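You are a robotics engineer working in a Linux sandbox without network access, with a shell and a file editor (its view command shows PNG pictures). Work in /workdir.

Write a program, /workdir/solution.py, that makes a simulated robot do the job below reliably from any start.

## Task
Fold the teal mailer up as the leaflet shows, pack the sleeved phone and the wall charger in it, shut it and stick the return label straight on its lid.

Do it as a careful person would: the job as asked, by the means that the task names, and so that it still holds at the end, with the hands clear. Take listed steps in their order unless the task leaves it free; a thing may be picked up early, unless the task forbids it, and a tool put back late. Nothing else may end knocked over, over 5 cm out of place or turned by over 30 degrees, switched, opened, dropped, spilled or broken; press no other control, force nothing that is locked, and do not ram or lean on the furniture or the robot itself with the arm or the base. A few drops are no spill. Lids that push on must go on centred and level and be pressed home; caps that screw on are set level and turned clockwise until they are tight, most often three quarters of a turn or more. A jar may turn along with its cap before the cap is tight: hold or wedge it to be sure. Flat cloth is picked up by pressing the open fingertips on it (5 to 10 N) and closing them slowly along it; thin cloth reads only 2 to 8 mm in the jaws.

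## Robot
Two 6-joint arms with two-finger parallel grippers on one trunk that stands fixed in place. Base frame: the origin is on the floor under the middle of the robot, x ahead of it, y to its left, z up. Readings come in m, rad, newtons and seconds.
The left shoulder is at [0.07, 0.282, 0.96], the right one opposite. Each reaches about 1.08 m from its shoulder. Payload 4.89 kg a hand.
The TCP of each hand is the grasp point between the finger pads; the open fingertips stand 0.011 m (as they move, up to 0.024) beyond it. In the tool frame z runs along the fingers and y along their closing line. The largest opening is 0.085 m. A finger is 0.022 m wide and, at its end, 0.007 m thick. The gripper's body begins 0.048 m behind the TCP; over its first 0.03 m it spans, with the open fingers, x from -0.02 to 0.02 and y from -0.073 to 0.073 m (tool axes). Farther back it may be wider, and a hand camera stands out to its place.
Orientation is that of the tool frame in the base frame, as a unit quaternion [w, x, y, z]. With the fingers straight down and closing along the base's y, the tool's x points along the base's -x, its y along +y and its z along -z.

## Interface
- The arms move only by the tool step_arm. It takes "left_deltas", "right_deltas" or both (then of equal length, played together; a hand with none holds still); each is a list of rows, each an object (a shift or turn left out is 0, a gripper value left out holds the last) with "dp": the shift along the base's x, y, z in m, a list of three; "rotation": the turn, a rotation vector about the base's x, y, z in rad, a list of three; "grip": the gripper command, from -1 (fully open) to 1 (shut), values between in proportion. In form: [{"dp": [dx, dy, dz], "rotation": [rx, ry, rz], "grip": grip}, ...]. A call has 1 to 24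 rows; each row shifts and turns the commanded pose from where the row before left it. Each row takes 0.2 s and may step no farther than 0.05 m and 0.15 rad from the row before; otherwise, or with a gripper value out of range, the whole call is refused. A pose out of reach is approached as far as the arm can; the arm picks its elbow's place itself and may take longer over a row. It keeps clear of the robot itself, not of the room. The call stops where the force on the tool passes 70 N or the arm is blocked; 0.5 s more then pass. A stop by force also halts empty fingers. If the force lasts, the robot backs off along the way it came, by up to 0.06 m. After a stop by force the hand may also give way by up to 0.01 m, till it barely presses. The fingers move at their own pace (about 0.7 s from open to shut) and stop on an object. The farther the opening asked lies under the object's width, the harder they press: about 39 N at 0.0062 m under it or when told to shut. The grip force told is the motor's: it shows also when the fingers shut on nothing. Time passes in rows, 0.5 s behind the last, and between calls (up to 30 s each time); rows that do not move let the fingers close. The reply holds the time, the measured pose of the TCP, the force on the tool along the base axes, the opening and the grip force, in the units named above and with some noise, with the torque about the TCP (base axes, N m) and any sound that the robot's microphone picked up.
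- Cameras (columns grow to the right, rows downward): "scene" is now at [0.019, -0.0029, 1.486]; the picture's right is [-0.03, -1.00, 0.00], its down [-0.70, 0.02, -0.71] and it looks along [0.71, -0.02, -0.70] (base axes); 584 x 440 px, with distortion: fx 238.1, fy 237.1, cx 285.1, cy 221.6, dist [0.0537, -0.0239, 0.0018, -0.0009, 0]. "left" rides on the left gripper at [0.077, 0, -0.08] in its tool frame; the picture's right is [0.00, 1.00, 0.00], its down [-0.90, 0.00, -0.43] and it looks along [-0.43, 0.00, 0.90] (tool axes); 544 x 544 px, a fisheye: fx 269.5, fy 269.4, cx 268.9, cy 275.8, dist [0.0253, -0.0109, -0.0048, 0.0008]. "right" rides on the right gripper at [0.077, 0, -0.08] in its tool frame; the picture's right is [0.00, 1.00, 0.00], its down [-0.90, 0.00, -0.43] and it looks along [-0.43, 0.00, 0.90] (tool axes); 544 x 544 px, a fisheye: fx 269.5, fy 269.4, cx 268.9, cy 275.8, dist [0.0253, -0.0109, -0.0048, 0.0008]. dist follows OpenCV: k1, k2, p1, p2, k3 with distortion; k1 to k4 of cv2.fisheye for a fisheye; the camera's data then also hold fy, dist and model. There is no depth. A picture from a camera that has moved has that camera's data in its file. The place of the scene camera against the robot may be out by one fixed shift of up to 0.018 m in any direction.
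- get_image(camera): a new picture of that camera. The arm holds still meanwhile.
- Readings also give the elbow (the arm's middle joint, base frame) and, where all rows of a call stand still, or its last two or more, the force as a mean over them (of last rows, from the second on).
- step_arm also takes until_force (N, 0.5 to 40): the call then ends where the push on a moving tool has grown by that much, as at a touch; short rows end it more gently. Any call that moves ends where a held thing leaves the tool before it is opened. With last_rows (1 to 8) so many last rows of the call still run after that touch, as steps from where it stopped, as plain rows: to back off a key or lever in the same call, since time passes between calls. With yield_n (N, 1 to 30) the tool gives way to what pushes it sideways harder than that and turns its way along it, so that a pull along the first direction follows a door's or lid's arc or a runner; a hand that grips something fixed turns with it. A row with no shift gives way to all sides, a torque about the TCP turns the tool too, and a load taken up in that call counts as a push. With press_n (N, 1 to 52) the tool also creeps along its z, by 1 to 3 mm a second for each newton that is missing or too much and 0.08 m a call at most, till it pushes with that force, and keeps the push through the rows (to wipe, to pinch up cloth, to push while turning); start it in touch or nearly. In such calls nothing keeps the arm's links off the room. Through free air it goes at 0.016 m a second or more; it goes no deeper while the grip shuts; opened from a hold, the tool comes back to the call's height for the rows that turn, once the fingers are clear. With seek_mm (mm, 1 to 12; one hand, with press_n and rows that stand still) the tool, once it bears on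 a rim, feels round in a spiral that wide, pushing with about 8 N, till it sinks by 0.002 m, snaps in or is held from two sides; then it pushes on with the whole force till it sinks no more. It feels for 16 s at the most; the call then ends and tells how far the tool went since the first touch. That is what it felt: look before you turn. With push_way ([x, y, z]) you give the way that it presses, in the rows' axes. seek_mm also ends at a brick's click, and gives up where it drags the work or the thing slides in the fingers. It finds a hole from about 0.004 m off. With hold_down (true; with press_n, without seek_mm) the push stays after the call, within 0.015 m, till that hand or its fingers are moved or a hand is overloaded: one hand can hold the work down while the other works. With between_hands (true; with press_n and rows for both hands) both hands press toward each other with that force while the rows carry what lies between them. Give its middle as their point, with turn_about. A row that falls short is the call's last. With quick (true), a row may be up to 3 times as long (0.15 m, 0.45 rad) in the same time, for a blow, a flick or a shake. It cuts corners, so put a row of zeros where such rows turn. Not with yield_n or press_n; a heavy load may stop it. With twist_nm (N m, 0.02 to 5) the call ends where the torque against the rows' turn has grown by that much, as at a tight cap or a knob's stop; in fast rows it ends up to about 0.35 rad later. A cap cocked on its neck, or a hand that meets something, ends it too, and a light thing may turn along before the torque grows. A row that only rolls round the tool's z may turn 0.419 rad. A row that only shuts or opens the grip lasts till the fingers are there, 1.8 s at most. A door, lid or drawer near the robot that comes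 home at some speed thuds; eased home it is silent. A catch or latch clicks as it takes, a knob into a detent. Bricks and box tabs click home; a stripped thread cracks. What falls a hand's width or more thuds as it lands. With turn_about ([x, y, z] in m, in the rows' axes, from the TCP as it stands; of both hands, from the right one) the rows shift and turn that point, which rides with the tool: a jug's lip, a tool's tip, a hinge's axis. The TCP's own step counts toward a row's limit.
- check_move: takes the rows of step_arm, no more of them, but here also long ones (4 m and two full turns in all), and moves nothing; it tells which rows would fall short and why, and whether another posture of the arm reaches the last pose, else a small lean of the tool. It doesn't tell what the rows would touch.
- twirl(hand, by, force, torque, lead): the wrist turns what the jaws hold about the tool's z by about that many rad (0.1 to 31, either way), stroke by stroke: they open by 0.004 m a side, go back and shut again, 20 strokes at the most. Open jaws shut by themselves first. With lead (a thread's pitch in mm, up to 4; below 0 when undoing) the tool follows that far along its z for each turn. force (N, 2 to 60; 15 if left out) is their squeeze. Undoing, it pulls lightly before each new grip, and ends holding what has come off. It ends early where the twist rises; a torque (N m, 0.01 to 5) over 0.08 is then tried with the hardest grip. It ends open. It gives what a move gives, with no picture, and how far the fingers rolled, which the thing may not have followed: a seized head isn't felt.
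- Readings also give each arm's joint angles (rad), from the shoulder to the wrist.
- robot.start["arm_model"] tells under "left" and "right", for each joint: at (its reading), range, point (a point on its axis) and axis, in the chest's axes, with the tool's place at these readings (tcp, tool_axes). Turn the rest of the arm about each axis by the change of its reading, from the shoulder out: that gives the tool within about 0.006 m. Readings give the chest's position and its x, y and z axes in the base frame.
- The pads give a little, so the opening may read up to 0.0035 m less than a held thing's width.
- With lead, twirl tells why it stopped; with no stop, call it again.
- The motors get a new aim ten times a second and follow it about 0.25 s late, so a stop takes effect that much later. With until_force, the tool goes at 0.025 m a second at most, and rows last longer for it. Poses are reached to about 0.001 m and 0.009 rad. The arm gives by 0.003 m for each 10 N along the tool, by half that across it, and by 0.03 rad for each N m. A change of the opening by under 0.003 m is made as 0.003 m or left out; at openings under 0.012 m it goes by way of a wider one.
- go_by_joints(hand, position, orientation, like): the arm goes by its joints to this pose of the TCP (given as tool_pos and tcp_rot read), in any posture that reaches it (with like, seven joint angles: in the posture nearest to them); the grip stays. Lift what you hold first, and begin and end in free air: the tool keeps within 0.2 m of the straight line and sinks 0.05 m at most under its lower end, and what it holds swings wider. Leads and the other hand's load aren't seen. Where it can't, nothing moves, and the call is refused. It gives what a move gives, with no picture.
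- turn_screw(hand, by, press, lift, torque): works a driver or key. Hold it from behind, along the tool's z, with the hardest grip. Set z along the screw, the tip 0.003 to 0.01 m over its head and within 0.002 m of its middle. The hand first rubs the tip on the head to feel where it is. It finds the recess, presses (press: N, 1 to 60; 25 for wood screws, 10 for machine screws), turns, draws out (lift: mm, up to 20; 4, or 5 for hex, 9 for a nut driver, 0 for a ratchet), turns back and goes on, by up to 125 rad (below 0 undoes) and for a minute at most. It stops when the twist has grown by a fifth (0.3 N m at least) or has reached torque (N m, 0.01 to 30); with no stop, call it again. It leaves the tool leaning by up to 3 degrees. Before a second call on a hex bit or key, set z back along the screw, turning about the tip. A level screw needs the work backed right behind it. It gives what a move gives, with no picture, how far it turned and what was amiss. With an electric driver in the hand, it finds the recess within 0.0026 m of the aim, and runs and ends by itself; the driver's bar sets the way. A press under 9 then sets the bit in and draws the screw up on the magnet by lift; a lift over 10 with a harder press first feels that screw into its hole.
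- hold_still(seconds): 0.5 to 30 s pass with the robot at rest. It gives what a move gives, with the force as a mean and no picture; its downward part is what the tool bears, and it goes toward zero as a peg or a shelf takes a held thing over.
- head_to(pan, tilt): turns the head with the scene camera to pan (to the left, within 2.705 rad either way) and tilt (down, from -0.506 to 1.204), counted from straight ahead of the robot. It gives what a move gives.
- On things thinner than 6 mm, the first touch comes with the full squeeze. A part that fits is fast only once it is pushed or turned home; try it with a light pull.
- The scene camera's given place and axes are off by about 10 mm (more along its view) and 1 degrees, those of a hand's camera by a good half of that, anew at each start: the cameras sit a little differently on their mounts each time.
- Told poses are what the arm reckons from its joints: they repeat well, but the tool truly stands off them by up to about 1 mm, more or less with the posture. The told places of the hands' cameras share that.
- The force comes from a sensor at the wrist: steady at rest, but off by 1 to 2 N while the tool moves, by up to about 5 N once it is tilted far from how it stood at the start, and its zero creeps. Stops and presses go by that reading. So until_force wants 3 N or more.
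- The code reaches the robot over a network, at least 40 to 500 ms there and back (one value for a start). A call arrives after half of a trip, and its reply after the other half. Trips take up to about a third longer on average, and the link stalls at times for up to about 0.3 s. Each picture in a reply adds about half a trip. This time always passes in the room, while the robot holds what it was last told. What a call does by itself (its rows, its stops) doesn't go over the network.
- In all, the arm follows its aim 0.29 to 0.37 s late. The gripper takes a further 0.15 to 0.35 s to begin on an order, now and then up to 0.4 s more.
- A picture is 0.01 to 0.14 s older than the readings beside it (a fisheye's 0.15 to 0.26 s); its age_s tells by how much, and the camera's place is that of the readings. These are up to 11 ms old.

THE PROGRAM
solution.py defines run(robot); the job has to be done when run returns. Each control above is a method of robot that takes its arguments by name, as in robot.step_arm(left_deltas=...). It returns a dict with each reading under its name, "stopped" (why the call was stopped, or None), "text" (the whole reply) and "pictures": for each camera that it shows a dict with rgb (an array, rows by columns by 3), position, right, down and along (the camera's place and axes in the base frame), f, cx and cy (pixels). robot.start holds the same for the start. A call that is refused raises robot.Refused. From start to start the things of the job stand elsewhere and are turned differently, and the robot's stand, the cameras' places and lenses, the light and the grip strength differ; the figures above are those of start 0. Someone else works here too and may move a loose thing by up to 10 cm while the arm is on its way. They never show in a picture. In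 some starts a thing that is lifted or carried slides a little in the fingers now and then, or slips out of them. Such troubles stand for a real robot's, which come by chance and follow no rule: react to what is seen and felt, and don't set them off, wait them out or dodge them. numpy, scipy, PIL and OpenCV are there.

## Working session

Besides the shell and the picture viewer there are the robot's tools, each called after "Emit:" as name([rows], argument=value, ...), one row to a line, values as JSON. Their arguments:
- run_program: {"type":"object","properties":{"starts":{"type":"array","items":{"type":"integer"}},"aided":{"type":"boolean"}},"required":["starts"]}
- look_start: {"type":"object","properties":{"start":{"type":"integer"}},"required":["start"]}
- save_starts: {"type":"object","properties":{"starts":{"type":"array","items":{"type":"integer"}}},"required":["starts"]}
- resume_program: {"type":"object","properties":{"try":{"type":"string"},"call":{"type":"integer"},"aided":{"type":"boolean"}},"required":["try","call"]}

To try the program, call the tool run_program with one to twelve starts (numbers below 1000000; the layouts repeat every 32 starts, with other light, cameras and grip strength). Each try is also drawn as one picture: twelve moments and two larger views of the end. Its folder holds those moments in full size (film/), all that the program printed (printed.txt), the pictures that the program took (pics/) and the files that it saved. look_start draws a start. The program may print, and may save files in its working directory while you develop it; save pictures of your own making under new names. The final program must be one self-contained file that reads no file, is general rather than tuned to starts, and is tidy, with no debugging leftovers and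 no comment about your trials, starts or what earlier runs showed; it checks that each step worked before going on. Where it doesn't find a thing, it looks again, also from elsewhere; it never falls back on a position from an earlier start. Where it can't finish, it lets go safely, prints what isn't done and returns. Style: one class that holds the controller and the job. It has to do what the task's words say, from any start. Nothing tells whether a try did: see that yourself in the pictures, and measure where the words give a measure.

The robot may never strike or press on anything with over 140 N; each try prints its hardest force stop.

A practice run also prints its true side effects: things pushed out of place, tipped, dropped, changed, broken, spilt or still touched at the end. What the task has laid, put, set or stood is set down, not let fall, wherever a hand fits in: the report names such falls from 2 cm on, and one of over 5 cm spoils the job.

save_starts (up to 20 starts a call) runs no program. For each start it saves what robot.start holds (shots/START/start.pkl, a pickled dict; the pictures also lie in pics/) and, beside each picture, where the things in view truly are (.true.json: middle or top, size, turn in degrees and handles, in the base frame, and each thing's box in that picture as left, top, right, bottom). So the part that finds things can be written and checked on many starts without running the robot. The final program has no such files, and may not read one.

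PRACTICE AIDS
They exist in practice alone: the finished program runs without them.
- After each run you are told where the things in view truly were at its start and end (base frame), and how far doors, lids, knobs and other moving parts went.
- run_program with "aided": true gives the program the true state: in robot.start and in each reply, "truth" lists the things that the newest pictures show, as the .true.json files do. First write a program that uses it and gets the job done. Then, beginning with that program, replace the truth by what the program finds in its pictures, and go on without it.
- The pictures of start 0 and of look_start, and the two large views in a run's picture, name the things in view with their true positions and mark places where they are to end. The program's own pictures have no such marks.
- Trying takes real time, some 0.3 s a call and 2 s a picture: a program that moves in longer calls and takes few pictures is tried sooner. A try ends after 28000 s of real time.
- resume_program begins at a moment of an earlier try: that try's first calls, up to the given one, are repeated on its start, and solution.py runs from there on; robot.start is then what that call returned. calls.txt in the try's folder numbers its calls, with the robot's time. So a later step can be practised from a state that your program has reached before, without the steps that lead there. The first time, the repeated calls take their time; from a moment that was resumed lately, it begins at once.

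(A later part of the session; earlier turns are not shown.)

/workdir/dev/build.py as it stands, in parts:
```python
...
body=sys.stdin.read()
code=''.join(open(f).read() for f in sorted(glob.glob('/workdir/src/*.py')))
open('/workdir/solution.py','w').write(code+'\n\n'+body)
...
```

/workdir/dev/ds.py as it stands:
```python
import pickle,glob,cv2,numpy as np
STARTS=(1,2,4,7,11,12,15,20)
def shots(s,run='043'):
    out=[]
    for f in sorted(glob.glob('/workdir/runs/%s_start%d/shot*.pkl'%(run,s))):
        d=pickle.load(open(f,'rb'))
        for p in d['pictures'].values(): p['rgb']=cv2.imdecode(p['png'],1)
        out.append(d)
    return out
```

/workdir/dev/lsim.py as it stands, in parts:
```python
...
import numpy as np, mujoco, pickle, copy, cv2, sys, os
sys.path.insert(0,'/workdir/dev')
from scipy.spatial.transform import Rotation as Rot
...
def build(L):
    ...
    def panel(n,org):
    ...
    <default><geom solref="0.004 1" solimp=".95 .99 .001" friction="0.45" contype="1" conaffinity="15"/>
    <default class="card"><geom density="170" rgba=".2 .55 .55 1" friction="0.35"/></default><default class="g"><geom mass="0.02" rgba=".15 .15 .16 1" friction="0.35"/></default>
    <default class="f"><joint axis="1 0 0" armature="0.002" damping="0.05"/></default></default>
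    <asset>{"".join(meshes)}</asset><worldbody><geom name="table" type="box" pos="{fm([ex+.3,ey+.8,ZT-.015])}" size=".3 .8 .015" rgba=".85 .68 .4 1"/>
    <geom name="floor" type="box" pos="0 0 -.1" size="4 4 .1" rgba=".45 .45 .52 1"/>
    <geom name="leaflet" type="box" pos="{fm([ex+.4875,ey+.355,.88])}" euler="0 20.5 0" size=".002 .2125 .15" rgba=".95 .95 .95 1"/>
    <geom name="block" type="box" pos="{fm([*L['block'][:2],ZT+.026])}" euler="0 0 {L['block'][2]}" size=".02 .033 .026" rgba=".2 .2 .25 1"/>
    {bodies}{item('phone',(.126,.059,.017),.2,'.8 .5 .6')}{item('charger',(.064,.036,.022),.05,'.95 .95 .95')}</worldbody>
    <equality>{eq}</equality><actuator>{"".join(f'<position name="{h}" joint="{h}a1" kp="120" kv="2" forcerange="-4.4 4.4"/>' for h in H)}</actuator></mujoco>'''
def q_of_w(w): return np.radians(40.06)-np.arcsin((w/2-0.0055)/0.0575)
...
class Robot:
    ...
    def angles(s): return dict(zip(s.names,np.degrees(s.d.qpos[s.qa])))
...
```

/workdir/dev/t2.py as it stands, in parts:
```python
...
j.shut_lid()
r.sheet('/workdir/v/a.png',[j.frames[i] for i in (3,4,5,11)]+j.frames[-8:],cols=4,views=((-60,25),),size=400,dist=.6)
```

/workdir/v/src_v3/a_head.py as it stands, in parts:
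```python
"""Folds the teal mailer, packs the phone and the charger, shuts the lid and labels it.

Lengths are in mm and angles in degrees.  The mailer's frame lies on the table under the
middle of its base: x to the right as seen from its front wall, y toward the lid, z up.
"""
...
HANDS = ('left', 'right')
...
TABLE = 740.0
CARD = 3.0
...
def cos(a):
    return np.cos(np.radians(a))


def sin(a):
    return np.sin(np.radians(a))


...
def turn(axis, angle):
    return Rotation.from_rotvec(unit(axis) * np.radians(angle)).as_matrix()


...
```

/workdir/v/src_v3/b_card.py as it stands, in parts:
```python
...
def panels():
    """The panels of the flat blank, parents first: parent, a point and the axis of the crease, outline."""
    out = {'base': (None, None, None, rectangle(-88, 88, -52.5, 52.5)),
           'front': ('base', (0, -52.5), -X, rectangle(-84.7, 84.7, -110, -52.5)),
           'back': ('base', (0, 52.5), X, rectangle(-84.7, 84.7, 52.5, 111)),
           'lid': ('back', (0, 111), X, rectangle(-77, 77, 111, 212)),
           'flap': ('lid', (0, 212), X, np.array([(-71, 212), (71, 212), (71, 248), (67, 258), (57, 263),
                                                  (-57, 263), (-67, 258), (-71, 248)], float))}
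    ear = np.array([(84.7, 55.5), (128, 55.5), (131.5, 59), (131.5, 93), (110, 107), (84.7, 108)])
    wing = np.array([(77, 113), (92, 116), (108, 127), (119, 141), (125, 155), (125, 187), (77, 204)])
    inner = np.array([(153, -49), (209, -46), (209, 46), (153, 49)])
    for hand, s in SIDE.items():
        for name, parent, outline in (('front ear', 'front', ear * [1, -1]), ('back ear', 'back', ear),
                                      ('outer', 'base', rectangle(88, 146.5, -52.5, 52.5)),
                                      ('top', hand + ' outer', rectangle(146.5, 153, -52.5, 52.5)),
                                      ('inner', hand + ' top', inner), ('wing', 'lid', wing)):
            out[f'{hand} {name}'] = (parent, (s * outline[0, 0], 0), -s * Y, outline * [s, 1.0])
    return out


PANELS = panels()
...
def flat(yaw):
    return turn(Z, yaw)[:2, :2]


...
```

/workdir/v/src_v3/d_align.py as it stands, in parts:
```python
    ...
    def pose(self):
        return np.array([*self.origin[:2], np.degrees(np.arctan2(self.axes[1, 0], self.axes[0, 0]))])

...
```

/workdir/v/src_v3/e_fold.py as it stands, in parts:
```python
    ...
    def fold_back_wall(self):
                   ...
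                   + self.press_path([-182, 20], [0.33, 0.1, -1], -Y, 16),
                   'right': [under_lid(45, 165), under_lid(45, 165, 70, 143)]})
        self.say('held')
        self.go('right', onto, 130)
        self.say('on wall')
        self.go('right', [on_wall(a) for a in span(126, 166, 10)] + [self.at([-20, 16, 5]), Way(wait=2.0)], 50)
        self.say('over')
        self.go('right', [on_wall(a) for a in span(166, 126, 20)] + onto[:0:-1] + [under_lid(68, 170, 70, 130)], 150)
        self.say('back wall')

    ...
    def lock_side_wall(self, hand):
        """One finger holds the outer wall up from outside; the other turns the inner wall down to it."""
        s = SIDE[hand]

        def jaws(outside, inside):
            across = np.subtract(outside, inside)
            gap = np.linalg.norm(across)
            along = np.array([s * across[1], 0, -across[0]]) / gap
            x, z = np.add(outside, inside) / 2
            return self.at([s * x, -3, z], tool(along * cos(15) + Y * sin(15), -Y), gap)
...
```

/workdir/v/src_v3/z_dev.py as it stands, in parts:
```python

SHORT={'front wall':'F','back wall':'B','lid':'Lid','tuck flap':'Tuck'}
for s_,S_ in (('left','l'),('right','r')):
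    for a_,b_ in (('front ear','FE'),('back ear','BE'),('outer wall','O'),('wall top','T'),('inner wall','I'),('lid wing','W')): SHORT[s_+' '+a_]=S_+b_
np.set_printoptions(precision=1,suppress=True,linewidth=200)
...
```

```bash
cd /workdir; cat > src/b_vision.py <<'E'


# ---------------------------------------------------------------------- pictures
# A colour gives a signal whose steepest fall is its edge, and how surely each pixel is of that colour.

def teal(r, g, b):
    return g - r, np.clip((g - r - 4) / (0.12 * (g + r) + 4) - 0.5, 0, 1) * (b < 1.35 * g + 12)


def pink(r, g, b):
    signal = (r + b) / 2 - g
    return signal, np.clip(signal / (0.07 * r + 3) - 1.0, 0, 1) * np.clip((r - b) / 10, 0, 1) * (b > 0.9 * g) * (g > 0.4 * r)


def white(r, g, b):
    tint = (np.maximum(r, g) - np.minimum(r, b)) / (r + 20)
    return b - 0.5 * r, np.clip((0.28 - tint) / 0.2, 0, 1) * np.clip((b - 80) / 50, 0, 1)


def wood(r, g, b):
    return r - b, np.clip((r - b) / (0.08 * r + 5) - 1.0, 0, 1) * np.clip((r - 90) / 40, 0, 1)


class View:
    """A picture and the camera that took it."""

    def __init__(self, camera, picture, mount):
        self.camera, self.picture, self.layers = camera, picture, {}
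        self.rgb = cv2.GaussianBlur(np.asarray(picture['rgb'], np.float32), (0, 0), 0.7)
        self.seat(mount)
        rows, columns = np.indices(self.rgb.shape[:2])
        self.open = ((self.rgb.max(-1) > 70) | (teal(*cv2.split(self.rgb))[1] > 0.3)).astype(np.float32)
        self.open *= np.hypot(columns - picture['cx'], rows - picture['cy']) < 272
        self.open[:3] = self.open[-3:] = self.open[:, :3] = self.open[:, -3:] = 0

    def seat(self, mount):
        """Corrects the told place of the camera by a small turn and shift in its own axes."""
        told = np.column_stack([self.picture[axis] for axis in ('right', 'down', 'along')])
        self.axes = told @ cv2.Rodrigues(np.radians(mount[:3]))[0]
        self.position = 1000.0 * np.asarray(self.picture['position']) + told @ mount[3:]

    def pixels(self, points):
        x, y, z = np.moveaxis((points - self.position) @ self.axes, -1, 0)
        k, off = self.picture['dist'], np.hypot(x, y) + 1e-9
        if self.picture['model'] == 'fisheye':
            angle = np.minimum(np.arctan2(off, z), 1.5)
            square = angle * angle
            scale = angle * (1 + square * (k[0] + square * (k[1] + square * (k[2] + square * k[3])))) / off
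            u, v = x * scale, y * scale
        else:
            x, y = np.array([x, y]) / np.maximum(z, off / 1.7)
            square = x * x + y * y
            scale = 1 + square * (k[0] + square * (k[1] + square * k[4]))
            u = x * scale + 2 * k[2] * x * y + k[3] * (square + 2 * x * x)
            v = y * scale + 2 * k[3] * x * y + k[2] * (square + 2 * y * y)
        return np.stack([self.picture['f'] * u + self.picture['cx'], self.picture['fy'] * v + self.picture['cy']], -1)

    def layer(self, colour):
        if colour not in self.layers:
            self.layers[colour] = [np.float32(part) for part in colour(*cv2.split(self.rgb))]
        return self.layers[colour]

    def share(self, colour, points):
        """How surely each point shows this colour, and whether it shows at all."""
        at = np.clip(self.pixels(points) + 0.5, 0, np.array(self.open.shape[::-1]) - 1).astype(int)
        return self.layer(colour)[1][at[..., 1], at[..., 0]], self.open[at[..., 1], at[..., 0]]

    def mask(self, outlines):
        mask = np.zeros(self.open.shape, np.uint8)
        for outline in outlines:
            cv2.fillPoly(mask, [np.int32(outline * 16)], 1, shift=4)
        return mask


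def sample(image, pixels):
    pixels = np.float32(pixels)
    return cv2.remap(image, pixels[..., 0], pixels[..., 1], cv2.INTER_LINEAR).reshape(pixels.shape[:-1])


def dotted(corners, step):
    """Points all round an outline."""
    out = []
    for a, b in zip(corners, np.roll(corners, -1, 0)):
        count = int(np.ceil(np.linalg.norm(b - a) / step))
        out.append(a + (np.arange(count)[:, None] + 0.5) / count * (b - a))
    return np.vstack(out)


def edges(view, outlines, colour, reach):
    """Searches across the silhouette of some outlines for the edge of a colour.

    Gives the points of the silhouette that are in sight, their normals and how far out the edge lies, in pixels.
    """
    points, normals = np.vstack(outlines), []
    for outline in outlines:
        along = np.roll(outline, -1, 0) - np.roll(outline, 1, 0)
        across = along[:, ::-1] * [1, -1] * np.sign(cv2.contourArea(np.float32(outline), True))
        normals.append(across / (np.linalg.norm(across, axis=1, keepdims=True) + 1e-9))
    normals, steps = np.vstack(normals), np.arange(-reach - 3, reach + 4.0)
    lines = points[:, None] + steps[:, None] * normals[:, None]
    covered = sample(np.float32(view.mask(outlines)), points[:, None] + [[[2.5], [4], [6]]] * normals[:, None])
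    signal, share = (sample(layer, lines) for layer in view.layer(colour))
    fall = signal[:, :-2] - signal[:, 2:]
    score = fall[:, 2:-2] * (share[:, :-6] - share[:, 6:] > 0.25) * (1 - 0.5 * (steps[3:-3] / (reach + 1)) ** 2)
    score *= (fall[:, 2:-2] >= fall[:, 1:-3]) & (fall[:, 2:-2] > fall[:, 3:-1])
    best = score.argmax(1)
    before, peak, after = (np.take_along_axis(fall, best[:, None] + n, 1)[:, 0] for n in (1, 2, 3))
    offsets = steps[best + 3] + 0.5 * (after - before) / np.maximum(2 * peak - before - after, 1e-6)
    offsets[score.max(1) < 6] = np.nan
    seen = np.flatnonzero((covered.max(1) < 0.01) & (sample(view.open, lines)[:, reach + 1] > 0.5))
    return seen, normals[seen], offsets[seen]


def fit(model, start, spread, colour, reaches):
    """Moves a model till its silhouettes lie on the edges of a colour.

    The model gives pairs of a view and the outlines in it; `spread` is how unsure each starting value is.
    Gives the values and the part of the silhouettes that was found.
    """
    start, spread = np.asarray(start, float), np.asarray(spread, float)
    change = np.zeros(len(start))
    for reach in reaches:
        drawn = model(start + change * spread)
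        found = [edges(view, outlines, colour, reach) for view, outlines in drawn]

        def across(drawing):
            return np.concatenate([(np.vstack(outlines)[seen] * normals).sum(1)
                                   for (_, outlines), (seen, normals, _) in zip(drawing, found)])

        offsets, here = np.concatenate([part[2] for part in found]), across(drawn)
        good = np.isfinite(offsets)
        slopes = np.column_stack([across(model(start + (change + nudge) * spread)) - here
                                  for nudge in 0.01 * np.eye(len(start))])[good] / 0.01
        step, errors = np.zeros(len(start)), offsets[good]
        for width in np.geomspace(reach, max(0.8, reach / 4), 6):
            weighted = slopes.T / (1 + ((errors - slopes @ step) / width) ** 2) ** 2 / 4
            step = np.linalg.solve(weighted @ slopes + np.eye(len(start)), weighted @ errors - change)
        change += step
    return start + change * spread, (np.abs(errors - slopes @ step) < 1.5).sum() / max(len(offsets), 20)


def scan(views, colour, inside, outside, poses):
    """How well a colour fills the points `inside` and shuns those `outside`, at each of some poses (x, y, yaw)."""
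    points, scores = np.vstack([inside, outside]), []
    for part in np.array_split(poses, 1 + len(poses) * len(points) // 200000):
        c, s = cos(part[:, 2:]), sin(part[:, 2:])
        placed = np.stack(np.broadcast_arrays(part[:, :1] + c * points[:, 0] - s * points[:, 1],
                                              part[:, 1:2] + s * points[:, 0] + c * points[:, 1], points[:, 2]), -1)
        shares = [view.share(colour, placed)[0] for view in views]
        scores.append(np.mean([share[:, :len(inside)].mean(1) - share[:, len(inside):].sum(1) / max(1, len(outside))
                               for share in shares], axis=0))
    return np.concatenate(scores)


def grid(*axes):
    return np.stack(np.meshgrid(*axes, indexing='ij'), -1).reshape(-1, len(axes)).astype(float)


def lifted(points, height):
    return np.column_stack([points, np.full(len(points), height)])


OUTLINES = {name: lifted(dotted(panel[3], 9.0), CARD / 2) for name, panel in PANELS.items()}
CREASES = list(PANELS)[1:]


def folded(angles):
    """The axes and the origin of each panel in the mailer's frame, with the creases folded by these angles."""
    out = {'base': (np.eye(3), np.zeros(3))}
    for name in CREASES:
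        parent, pivot, axis, _ = PANELS[name]
        rot, pivot = cv2.Rodrigues(axis * np.radians(angles.get(name, 0.0)))[0], np.array([*pivot, CARD / 2])
        out[name] = out[parent][0] @ rot, out[parent][0] @ (pivot - rot @ pivot) + out[parent][1]
    return out


def draw_mailer(views, pose, angles):
    """The outlines of the faces that the panels turn toward each camera."""
    axes, origin, drawing = turn(Z, pose[2]), np.array([*pose[:2], TABLE]), []
    panels = [(OUTLINES[name] @ (axes @ rot).T + axes @ shift + origin, axes @ rot[:, 2])
              for name, (rot, shift) in folded(angles).items()]
    ends = np.cumsum([len(points) for points, _ in panels])[:-1]
    for view in views:
        faces = [points + CARD / 2 * np.clip((view.position - points[0]) @ normal / 20, -1, 1) * normal
                 for points, normal in panels]
        drawing.append((view, np.split(view.pixels(np.vstack(faces)), ends)))
    return drawing
E
cat > dev/vis.py <<'E'
import glob,sys,time
sys.path.insert(0,'/workdir/dev')
exec(''.join(open(f).read() for f in sorted(glob.glob('/workdir/src/*.py')) if 'z_dev' not in f))
from ds import shots,STARTS
np.set_printoptions(precision=1,suppress=True,linewidth=220)
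NAMES={'front':'front wall','back':'back wall','lid':'lid','flap':'tuck flap'}
for h_ in HANDS:
    for a_,b_ in(('front ear','front ear'),('back ear','back ear'),('outer','outer wall'),('top','wall top'),('inner','inner wall'),('wing','lid wing')): NAMES[h_+' '+a_]=h_+' '+b_
def tpose(d,n='teal mailer'):
    t=d['truth'][n]; return np.array([t['centre'][0]*1000,t['centre'][1]*1000,t['yaw']])
def tangles(d): return {k:d['truth'].get('teal mailer '+v,{'now':0})['now'] for k,v in NAMES.items()}
def overlay(view,outlines,colour,reach=3,k=2):
    im=cv2.resize(np.ascontiguousarray(view.picture['rgb']),None,fx=k,fy=k,interpolation=cv2.INTER_CUBIC)
    seen,n,o=edges(view,outlines,colour,reach); P=np.vstack(outlines)[seen]
    for p,oo in zip(P,o):
        cv2.circle(im,tuple(int(v) for v in np.round(((p+.5)*k-.5)*8)),12,(255,0,0) if not abs(oo)<1.5 else (255,255,0),-1,cv2.LINE_AA,3)
    return im
def sheet(ims,out='/workdir/v/a.png',cols=3,sz=None):
    sz=sz or ims[0].shape[1::-1]; ims=[cv2.resize(i,sz,interpolation=cv2.INTER_AREA) for i in ims]
    while len(ims)%cols: ims.append(ims[0]*0)
    cv2.imwrite(out,np.vstack([np.hstack(ims[k:k+cols]) for k in range(0,len(ims),cols)])[...,::-1])
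E
cat > dev/v1.py <<'E'
exec(open('/workdir/dev/vis.py').read())
import pickle
M={}
for s in STARTS:
    S=shots(s); t0=time.time()
    views=[View(h,d['pictures'][h],np.zeros(6)) for d in S[:4] for h in HANDS if h in d['pictures']]
    def model(v):
        for w in views: w.seat(v[3:9] if w.camera=='left' else v[9:15])
        return draw_mailer(views,v[:3],{})
    tp=tpose(S[0])
    v,q=fit(model,[*(tp+[4,-4,2]),*np.zeros(12)],[20,20,10]+[.5,.5,.5,5,5,5]*2,teal,(20,14,8,5,3,2))
    D=model(v); rms=[np.nanmedian(edges(w,o,teal,2)[2]) for w,o in D]; r2=[np.nanmedian(np.abs(edges(w,o,teal,2)[2])) for w,o in D]
    print(s,v[:3]-tp,v[3:9],v[9:],'q%.2f'%q,np.round(rms,2).tolist(),np.round(r2,2).tolist(),'%.1fs'%(time.time()-t0)); M[s]=v
    if s==12: sheet([overlay(w,o,teal)[:700,150:950] for w,o in D[:4]],cols=2)
    for d in S[4:]:
        if d['tag']=='blank':
            vs=[View(h,d['pictures'][h],v[3:9] if h=='left' else v[9:15]) for h in HANDS]
            print('    ',[ (fit(lambda p:draw_mailer(w,p,{}),tpose(d),[10,10,5],teal,(8,4,2))[0]-tpose(d)) for w in (vs[:1],vs[1:])])
pickle.dump(M,open('/workdir/v/mounts.pkl','wb'))
E
python3 dev/v1.py
```

```text
1 [-0.6 -0.  -0.5] [ 0.4 -0.5  0.2  2.5  2.8  0.6] [-0.2  0.4 -0.1  7.5  1.5  0.6] q0.93 [-0.04, -0.23, -0.09, 0.25, -0.01, 0.08, -0.14] [0.33, 0.44, 0.41, 0.41, 0.36, 0.28, 0.33] 0.5s
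     [array([-1. ,  0.4, -0. ]), array([-0. , -0.3, -0.1])]
     [array([-1.1, -0.1,  0.5]), array([-0.5, -0.5,  0.4])]
2 [-0.2 -0.2 -0. ] [-0.2 -0.   0.1 -2.8 -2.7  8.4] [ -0.3   0.2   0.1  -3.3   1.4 -12.2] q0.87 [0.16, -0.01, 0.07, -0.03, -0.11, -0.1, 0.12] [0.33, 0.35, 0.46, 0.53, 0.61, 0.33, 0.45] 0.4s
     [array([0.8, 1.2, 0. ]), array([-0.3, -0.2,  0.1])]
     [array([-0.6,  3.1, -0.3]), array([-1.2,  0.2, -0.1])]
4 [-1.1  0.9  0.3] [ 0.3  0.2  0.   3.2  1.5 -5.8] [ 0.2 -0.  -0.3  0.8 -1.9  5.3] q0.90 [0.08, -0.14, -0.16, 0.12, -0.29, 0.03, 0.09] [0.4, 0.5, 0.58, 0.49, 1.21, 0.41, 0.36] 0.4s
     [array([-0.8,  1.2, -0.4]), array([-0.6,  1.5, -0.7])]
     [array([ 0.3,  0.1, -0.2]), array([ 0.6,  0.8, -0.6])]
     [array([-0.6, -0.7,  0. ]), array([-0.5,  0.2, -0.4])]
7 [1.1 0.8 0. ] [ 0.2 -0.2 -0.8 -2.5  3.5 -3.9] [ 0.3 -0.1  0.1 -1.7 -6.2 10. ] q0.94 [-0.01, 0.03, 0.17, 0.07, -0.0, 0.03, -0.08] [0.3, 0.28, 0.36, 0.35, 0.33, 0.28, 0.36] 0.4s
     [array([ 2.8,  0.2, -0. ]), array([ 1.8,  0.5, -0.1])]
     [array([ 1.8,  0.4, -0. ]), array([ 1.8,  0.7, -0.1])]
     [array([ 1.5, -0.1,  0.5]), array([0.9, 0.2, 0.5])]
11 [-0.3  0.1 -0. ] [ 0.2  0.1 -0.4  3.8 -2.8  0.9] [-0.2 -0.1 -0.6 -0.8  4.7  7.2] q0.94 [0.03, -0.08, 0.08, -0.03, 0.04, -0.05, -0.14] [0.37, 0.35, 0.34, 0.38, 0.38, 0.31, 0.36] 0.4s
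     [array([-0.4,  0.2, -0.4]), array([-0. ,  0.9, -0.7])]
     [array([-0.6,  0.6,  0.3]), array([0.5, 0.3, 0.3])]
     [array([-0.4, -0.3,  0.1]), array([0.3, 0.2, 0. ])]
     [array([ 0. ,  0.8, -0. ]), array([ 0.6,  0.3, -0.1])]
12 [-0. -0.  0.] [ 0.1 -0.  -0.5 -2.6  0.2  2.2] [-0.2  0.4  0.6  1.7 -3.1 -4. ] q0.91 [0.04, -0.06, 0.13, 0.02, -0.3, -0.03, -0.02] [0.3, 0.44, 0.4, 0.36, 0.63, 0.27, 0.27] 0.4s
     [array([0.3, 0.4, 0.3]), array([-0.3, -1. ,  0.3])]
     [array([ 1.1,  1.1, -0.3]), array([-0.1, -1.1, -0.3])]
15 [-1.9  0.7 -0.3] [  0.4   0.3  -0.3  -0.1  -0.6 -10.5] [-0.2  0.4 -0.2  2.9 -4.3 -7.4] q0.93 [0.01, -0.13, 0.01, 0.03, 0.22, -0.11, 0.11] [0.3, 0.55, 0.32, 0.43, 0.53, 0.34, 0.44] 0.4s
     [array([-0.8,  1.2, -0. ]), array([-1.1,  0.2, -0.4])]
     [array([-1.3,  1. ,  0.2]), array([-1.2, -0.5, -0.2])]
     [array([-0.8, -0.2, -0.2]), array([-0.8, -0. , -0.5])]
     [array([-1. , -0.2, -0.2]), array([ 0.2, -1.1, -0.4])]
     [array([-1.8, -0.6,  0. ]), array([-0.9, -0.6, -0.1])]
20 [ 0.  -0.4  0.3] [-0.5  0.7  0.1 -2.1  4.   5.2] [-0.2 -0.3 -0.3 -3.9 -3.   4.7] q0.96 [0.06, 0.06, 0.1, 0.06, -0.01, 0.03, 0.05] [0.27, 0.32, 0.24, 0.32, 0.33, 0.3, 0.34] 0.4s
     [array([-0.4, -1.7, -0.4]), array([-0.3, -1.3, -0.4])]
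     [array([-0.6, -1. ,  0.4]), array([-0.6, -0.7,  0.4])]
```

View /workdir/v/a.png

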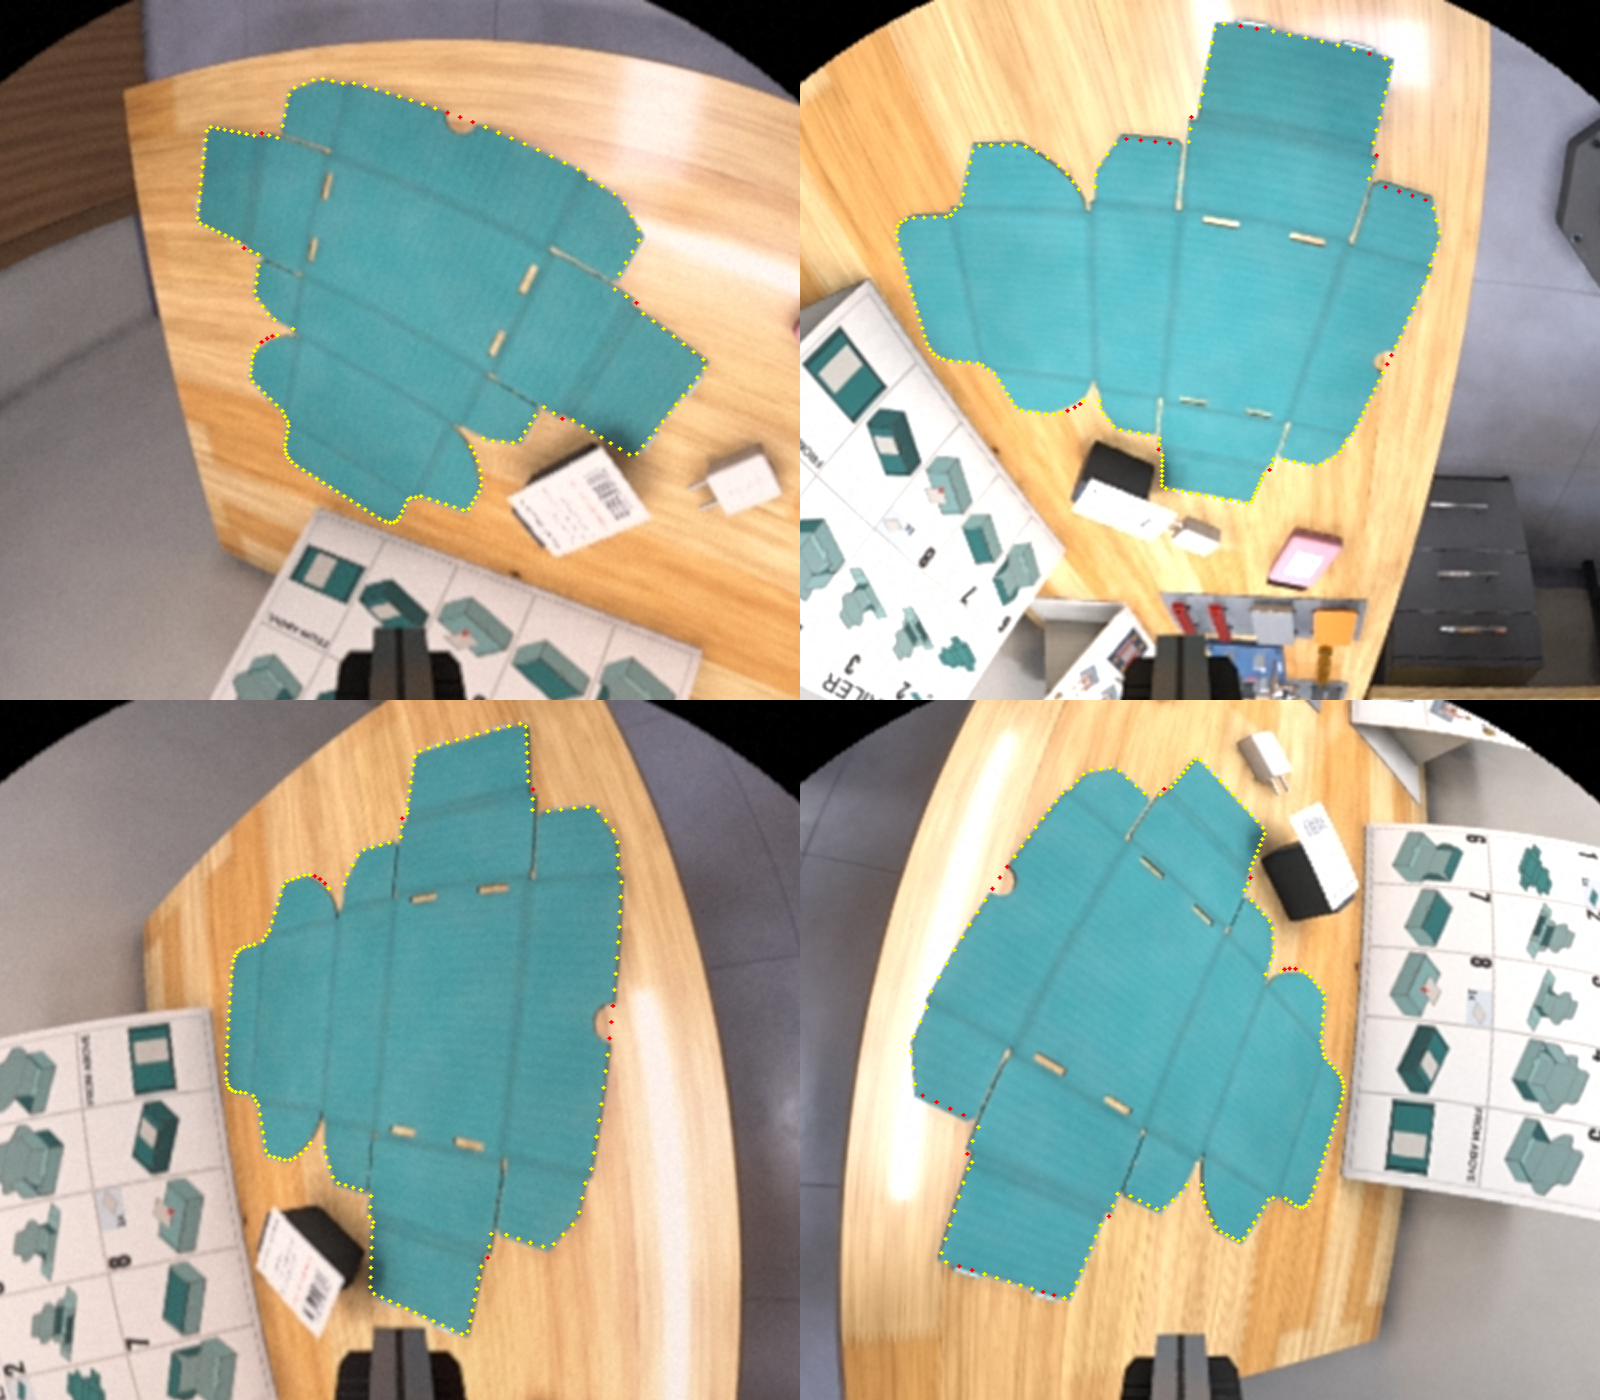

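```bash
cd /workdir; cat > dev/v2.py <<'E'
exec(open('/workdir/dev/vis.py').read())
P=np.vstack(list(OUTLINES.values())); acc=[[] for p in P]; names=[n for n,o in OUTLINES.items() for _ in o]
for s in STARTS:
    for d in shots(s):
        if d['tag'] not in('survey','blank'): continue
        for h in HANDS:
            w=View(h,d['pictures'][h],np.zeros(6)); tp=tpose(d)
            def model(v):
                w.seat(v); return draw_mailer([w],tp,{})
            v,q=fit(model,np.zeros(6),[1,1,1,8,8,8],teal,(20,14,8,5,3,2))
            o=model(v)[0][1]; seen,n,off=edges(w,o,teal,4)
            a=np.vstack(o); J=[(np.vstack(draw_mailer([w],tp+[*(flat(tp[2])@e),0],{})[0][1])-a)[seen] for e in np.eye(2)]
            k=np.hypot((J[0]*n).sum(1),(J[1]*n).sum(1))
            for i,oo,kk in zip(seen,off,k):
                if np.isfinite(oo) and kk>0.5: acc[i].append(oo/kk)
last=None
for n,p,a in zip(names,P,acc):
    if len(a)>10:
        if n!=last: print('\n'+n,end=': ')
        last=n; print('(%.0f,%.0f)%+.1f'%(p[0],p[1],np.median(a)),end=' ')
E
python3 dev/v2.py
```

```text
front: (-80,-110)-0.0 (-71,-110)+0.0 (-62,-110)+0.1 (-53,-110)+0.0 (-45,-110)+0.0 (-36,-110)+0.0 (-27,-110)+0.0 (-18,-110)-0.0 (-9,-110)-2.1 (9,-110)-5.3 (18,-110)-0.0 (27,-110)-0.0 (36,-110)-0.1 (45,-110)-0.0 (53,-110)-0.0 (62,-110)+0.0 (71,-110)-0.0 (80,-110)-0.1 
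lid: (77,208)+0.4 (73,212)+0.6 (-73,212)+0.4 (-77,208)+0.2 
flap: (71,216)+0.8 (71,226)+1.1 (71,234)+1.2 (71,244)+0.4 (70,250)-0.8 (68,256)-1.7 (64,259)-1.9 (60,262)-1.4 (53,263)-0.8 (44,263)-0.3 (35,263)-0.3 (26,263)-0.3 (18,263)-0.4 (9,263)-0.3 (0,263)-0.3 (-9,263)-0.3 (-18,263)-0.2 (-26,263)-0.2 (-35,263)-0.3 (-44,263)-0.2 (-53,263)-0.8 (-60,262)-1.5 (-64,259)-2.1 (-68,256)-1.9 (-70,250)-1.0 (-71,244)+0.0 (-71,234)+0.6 (-71,226)+0.7 (-71,216)+0.7 
left front ear: (-132,-63)+1.3 (-132,-72)+1.3 (-132,-80)+1.2 (-132,-89)+1.1 (-128,-95)-0.2 (-121,-100)-0.7 (-114,-105)-1.2 (-106,-107)-0.6 (-97,-108)-0.3 (-89,-108)-0.1 
left back ear: (-132,63)+1.0 (-132,72)+1.0 (-132,80)+1.0 (-132,89)+0.9 (-128,95)-0.7 (-121,100)-1.2 (-114,105)-1.6 (-106,107)-1.1 (-97,108)-0.8 
left outer: (-134,-52)+1.2 (-142,-52)+1.3 (-142,52)+0.9 (-134,52)+0.6 
left top: (-150,-52)-2.8 (-150,52)-3.3 
left inner: (-157,-49)+0.6 (-165,-48)+0.6 (-173,-48)+0.6 (-181,-48)+0.6 (-189,-47)+0.6 (-197,-47)+0.7 (-205,-46)+0.4 (-209,-42)-0.7 (-209,-33)+0.8 (-209,-25)+0.6 (-209,-17)-0.3 (-209,-8)-0.8 (-209,0)-0.9 (-209,8)-0.9 (-209,17)-0.3 (-209,25)+0.9 (-209,33)+0.9 (-209,42)-0.9 (-205,46)+0.1 (-197,47)+0.2 (-189,47)+0.2 (-181,48)+0.2 (-173,48)+0.2 (-165,48)+0.2 (-157,49)-0.0 
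left wing: (-95,118)-1.0 (-100,122)-1.5 (-105,125)-2.2 (-111,130)-2.5 (-116,138)-2.4 (-120,144)-1.9 (-124,152)-0.8 (-125,159)+0.1 (-125,167)+0.1 (-125,175)+0.1 (-125,183)-0.0 (-121,188)+0.4 (-113,191)+0.5 (-105,194)+0.6 (-97,197)+0.5 (-89,200)+0.6 (-81,203)+0.4 
right front ear: (132,-63)+1.1 (132,-72)+1.2 (132,-80)+1.2 (132,-89)+1.1 (128,-95)-0.4 (121,-100)-0.9 (114,-105)-1.4 (106,-107)-0.7 (97,-108)-0.3 (89,-108)-0.2 
right back ear: (132,63)+1.0 (132,72)+1.0 (132,80)+1.0 (132,89)+0.9 (128,95)-0.7 (121,100)-1.1 (114,105)-1.6 (106,107)-1.0 (97,108)-0.8 
right outer: (134,-52)+1.1 (142,-52)+1.1 (142,52)+0.8 (134,52)+0.7 
right top: (150,-52)-2.7 (150,52)-3.3 
right inner: (157,-49)+0.5 (165,-48)+0.5 (173,-48)+0.5 (181,-48)+0.5 (189,-47)+0.5 (197,-47)+0.6 (205,-46)+0.4 (209,-42)-0.9 (209,-33)+0.7 (209,-25)+0.7 (209,-17)-0.5 (209,-8)-1.1 (209,0)-1.1 (209,8)-1.1 (209,17)-0.3 (209,25)+1.0 (209,33)+1.0 (209,42)-1.1 (205,46)+0.1 (197,47)+0.2 (189,47)+0.2 (181,48)+0.2 (173,48)+0.1 (165,48)+0.1 (157,49)-0.0 
right wing: (95,118)-1.1 (100,122)-1.3 (105,125)-2.2 (111,130)-2.3 (116,138)-2.3 (120,144)-1.8 (124,152)-0.7 (125,159)+0.1 (125,167)+0.2 (125,175)+0.2 (125,183)+0.0 (121,188)+0.3 (113,191)+0.4 (105,194)+0.4 (97,197)+0.5 (89,200)+0.5 (81,203)+0.6 
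```

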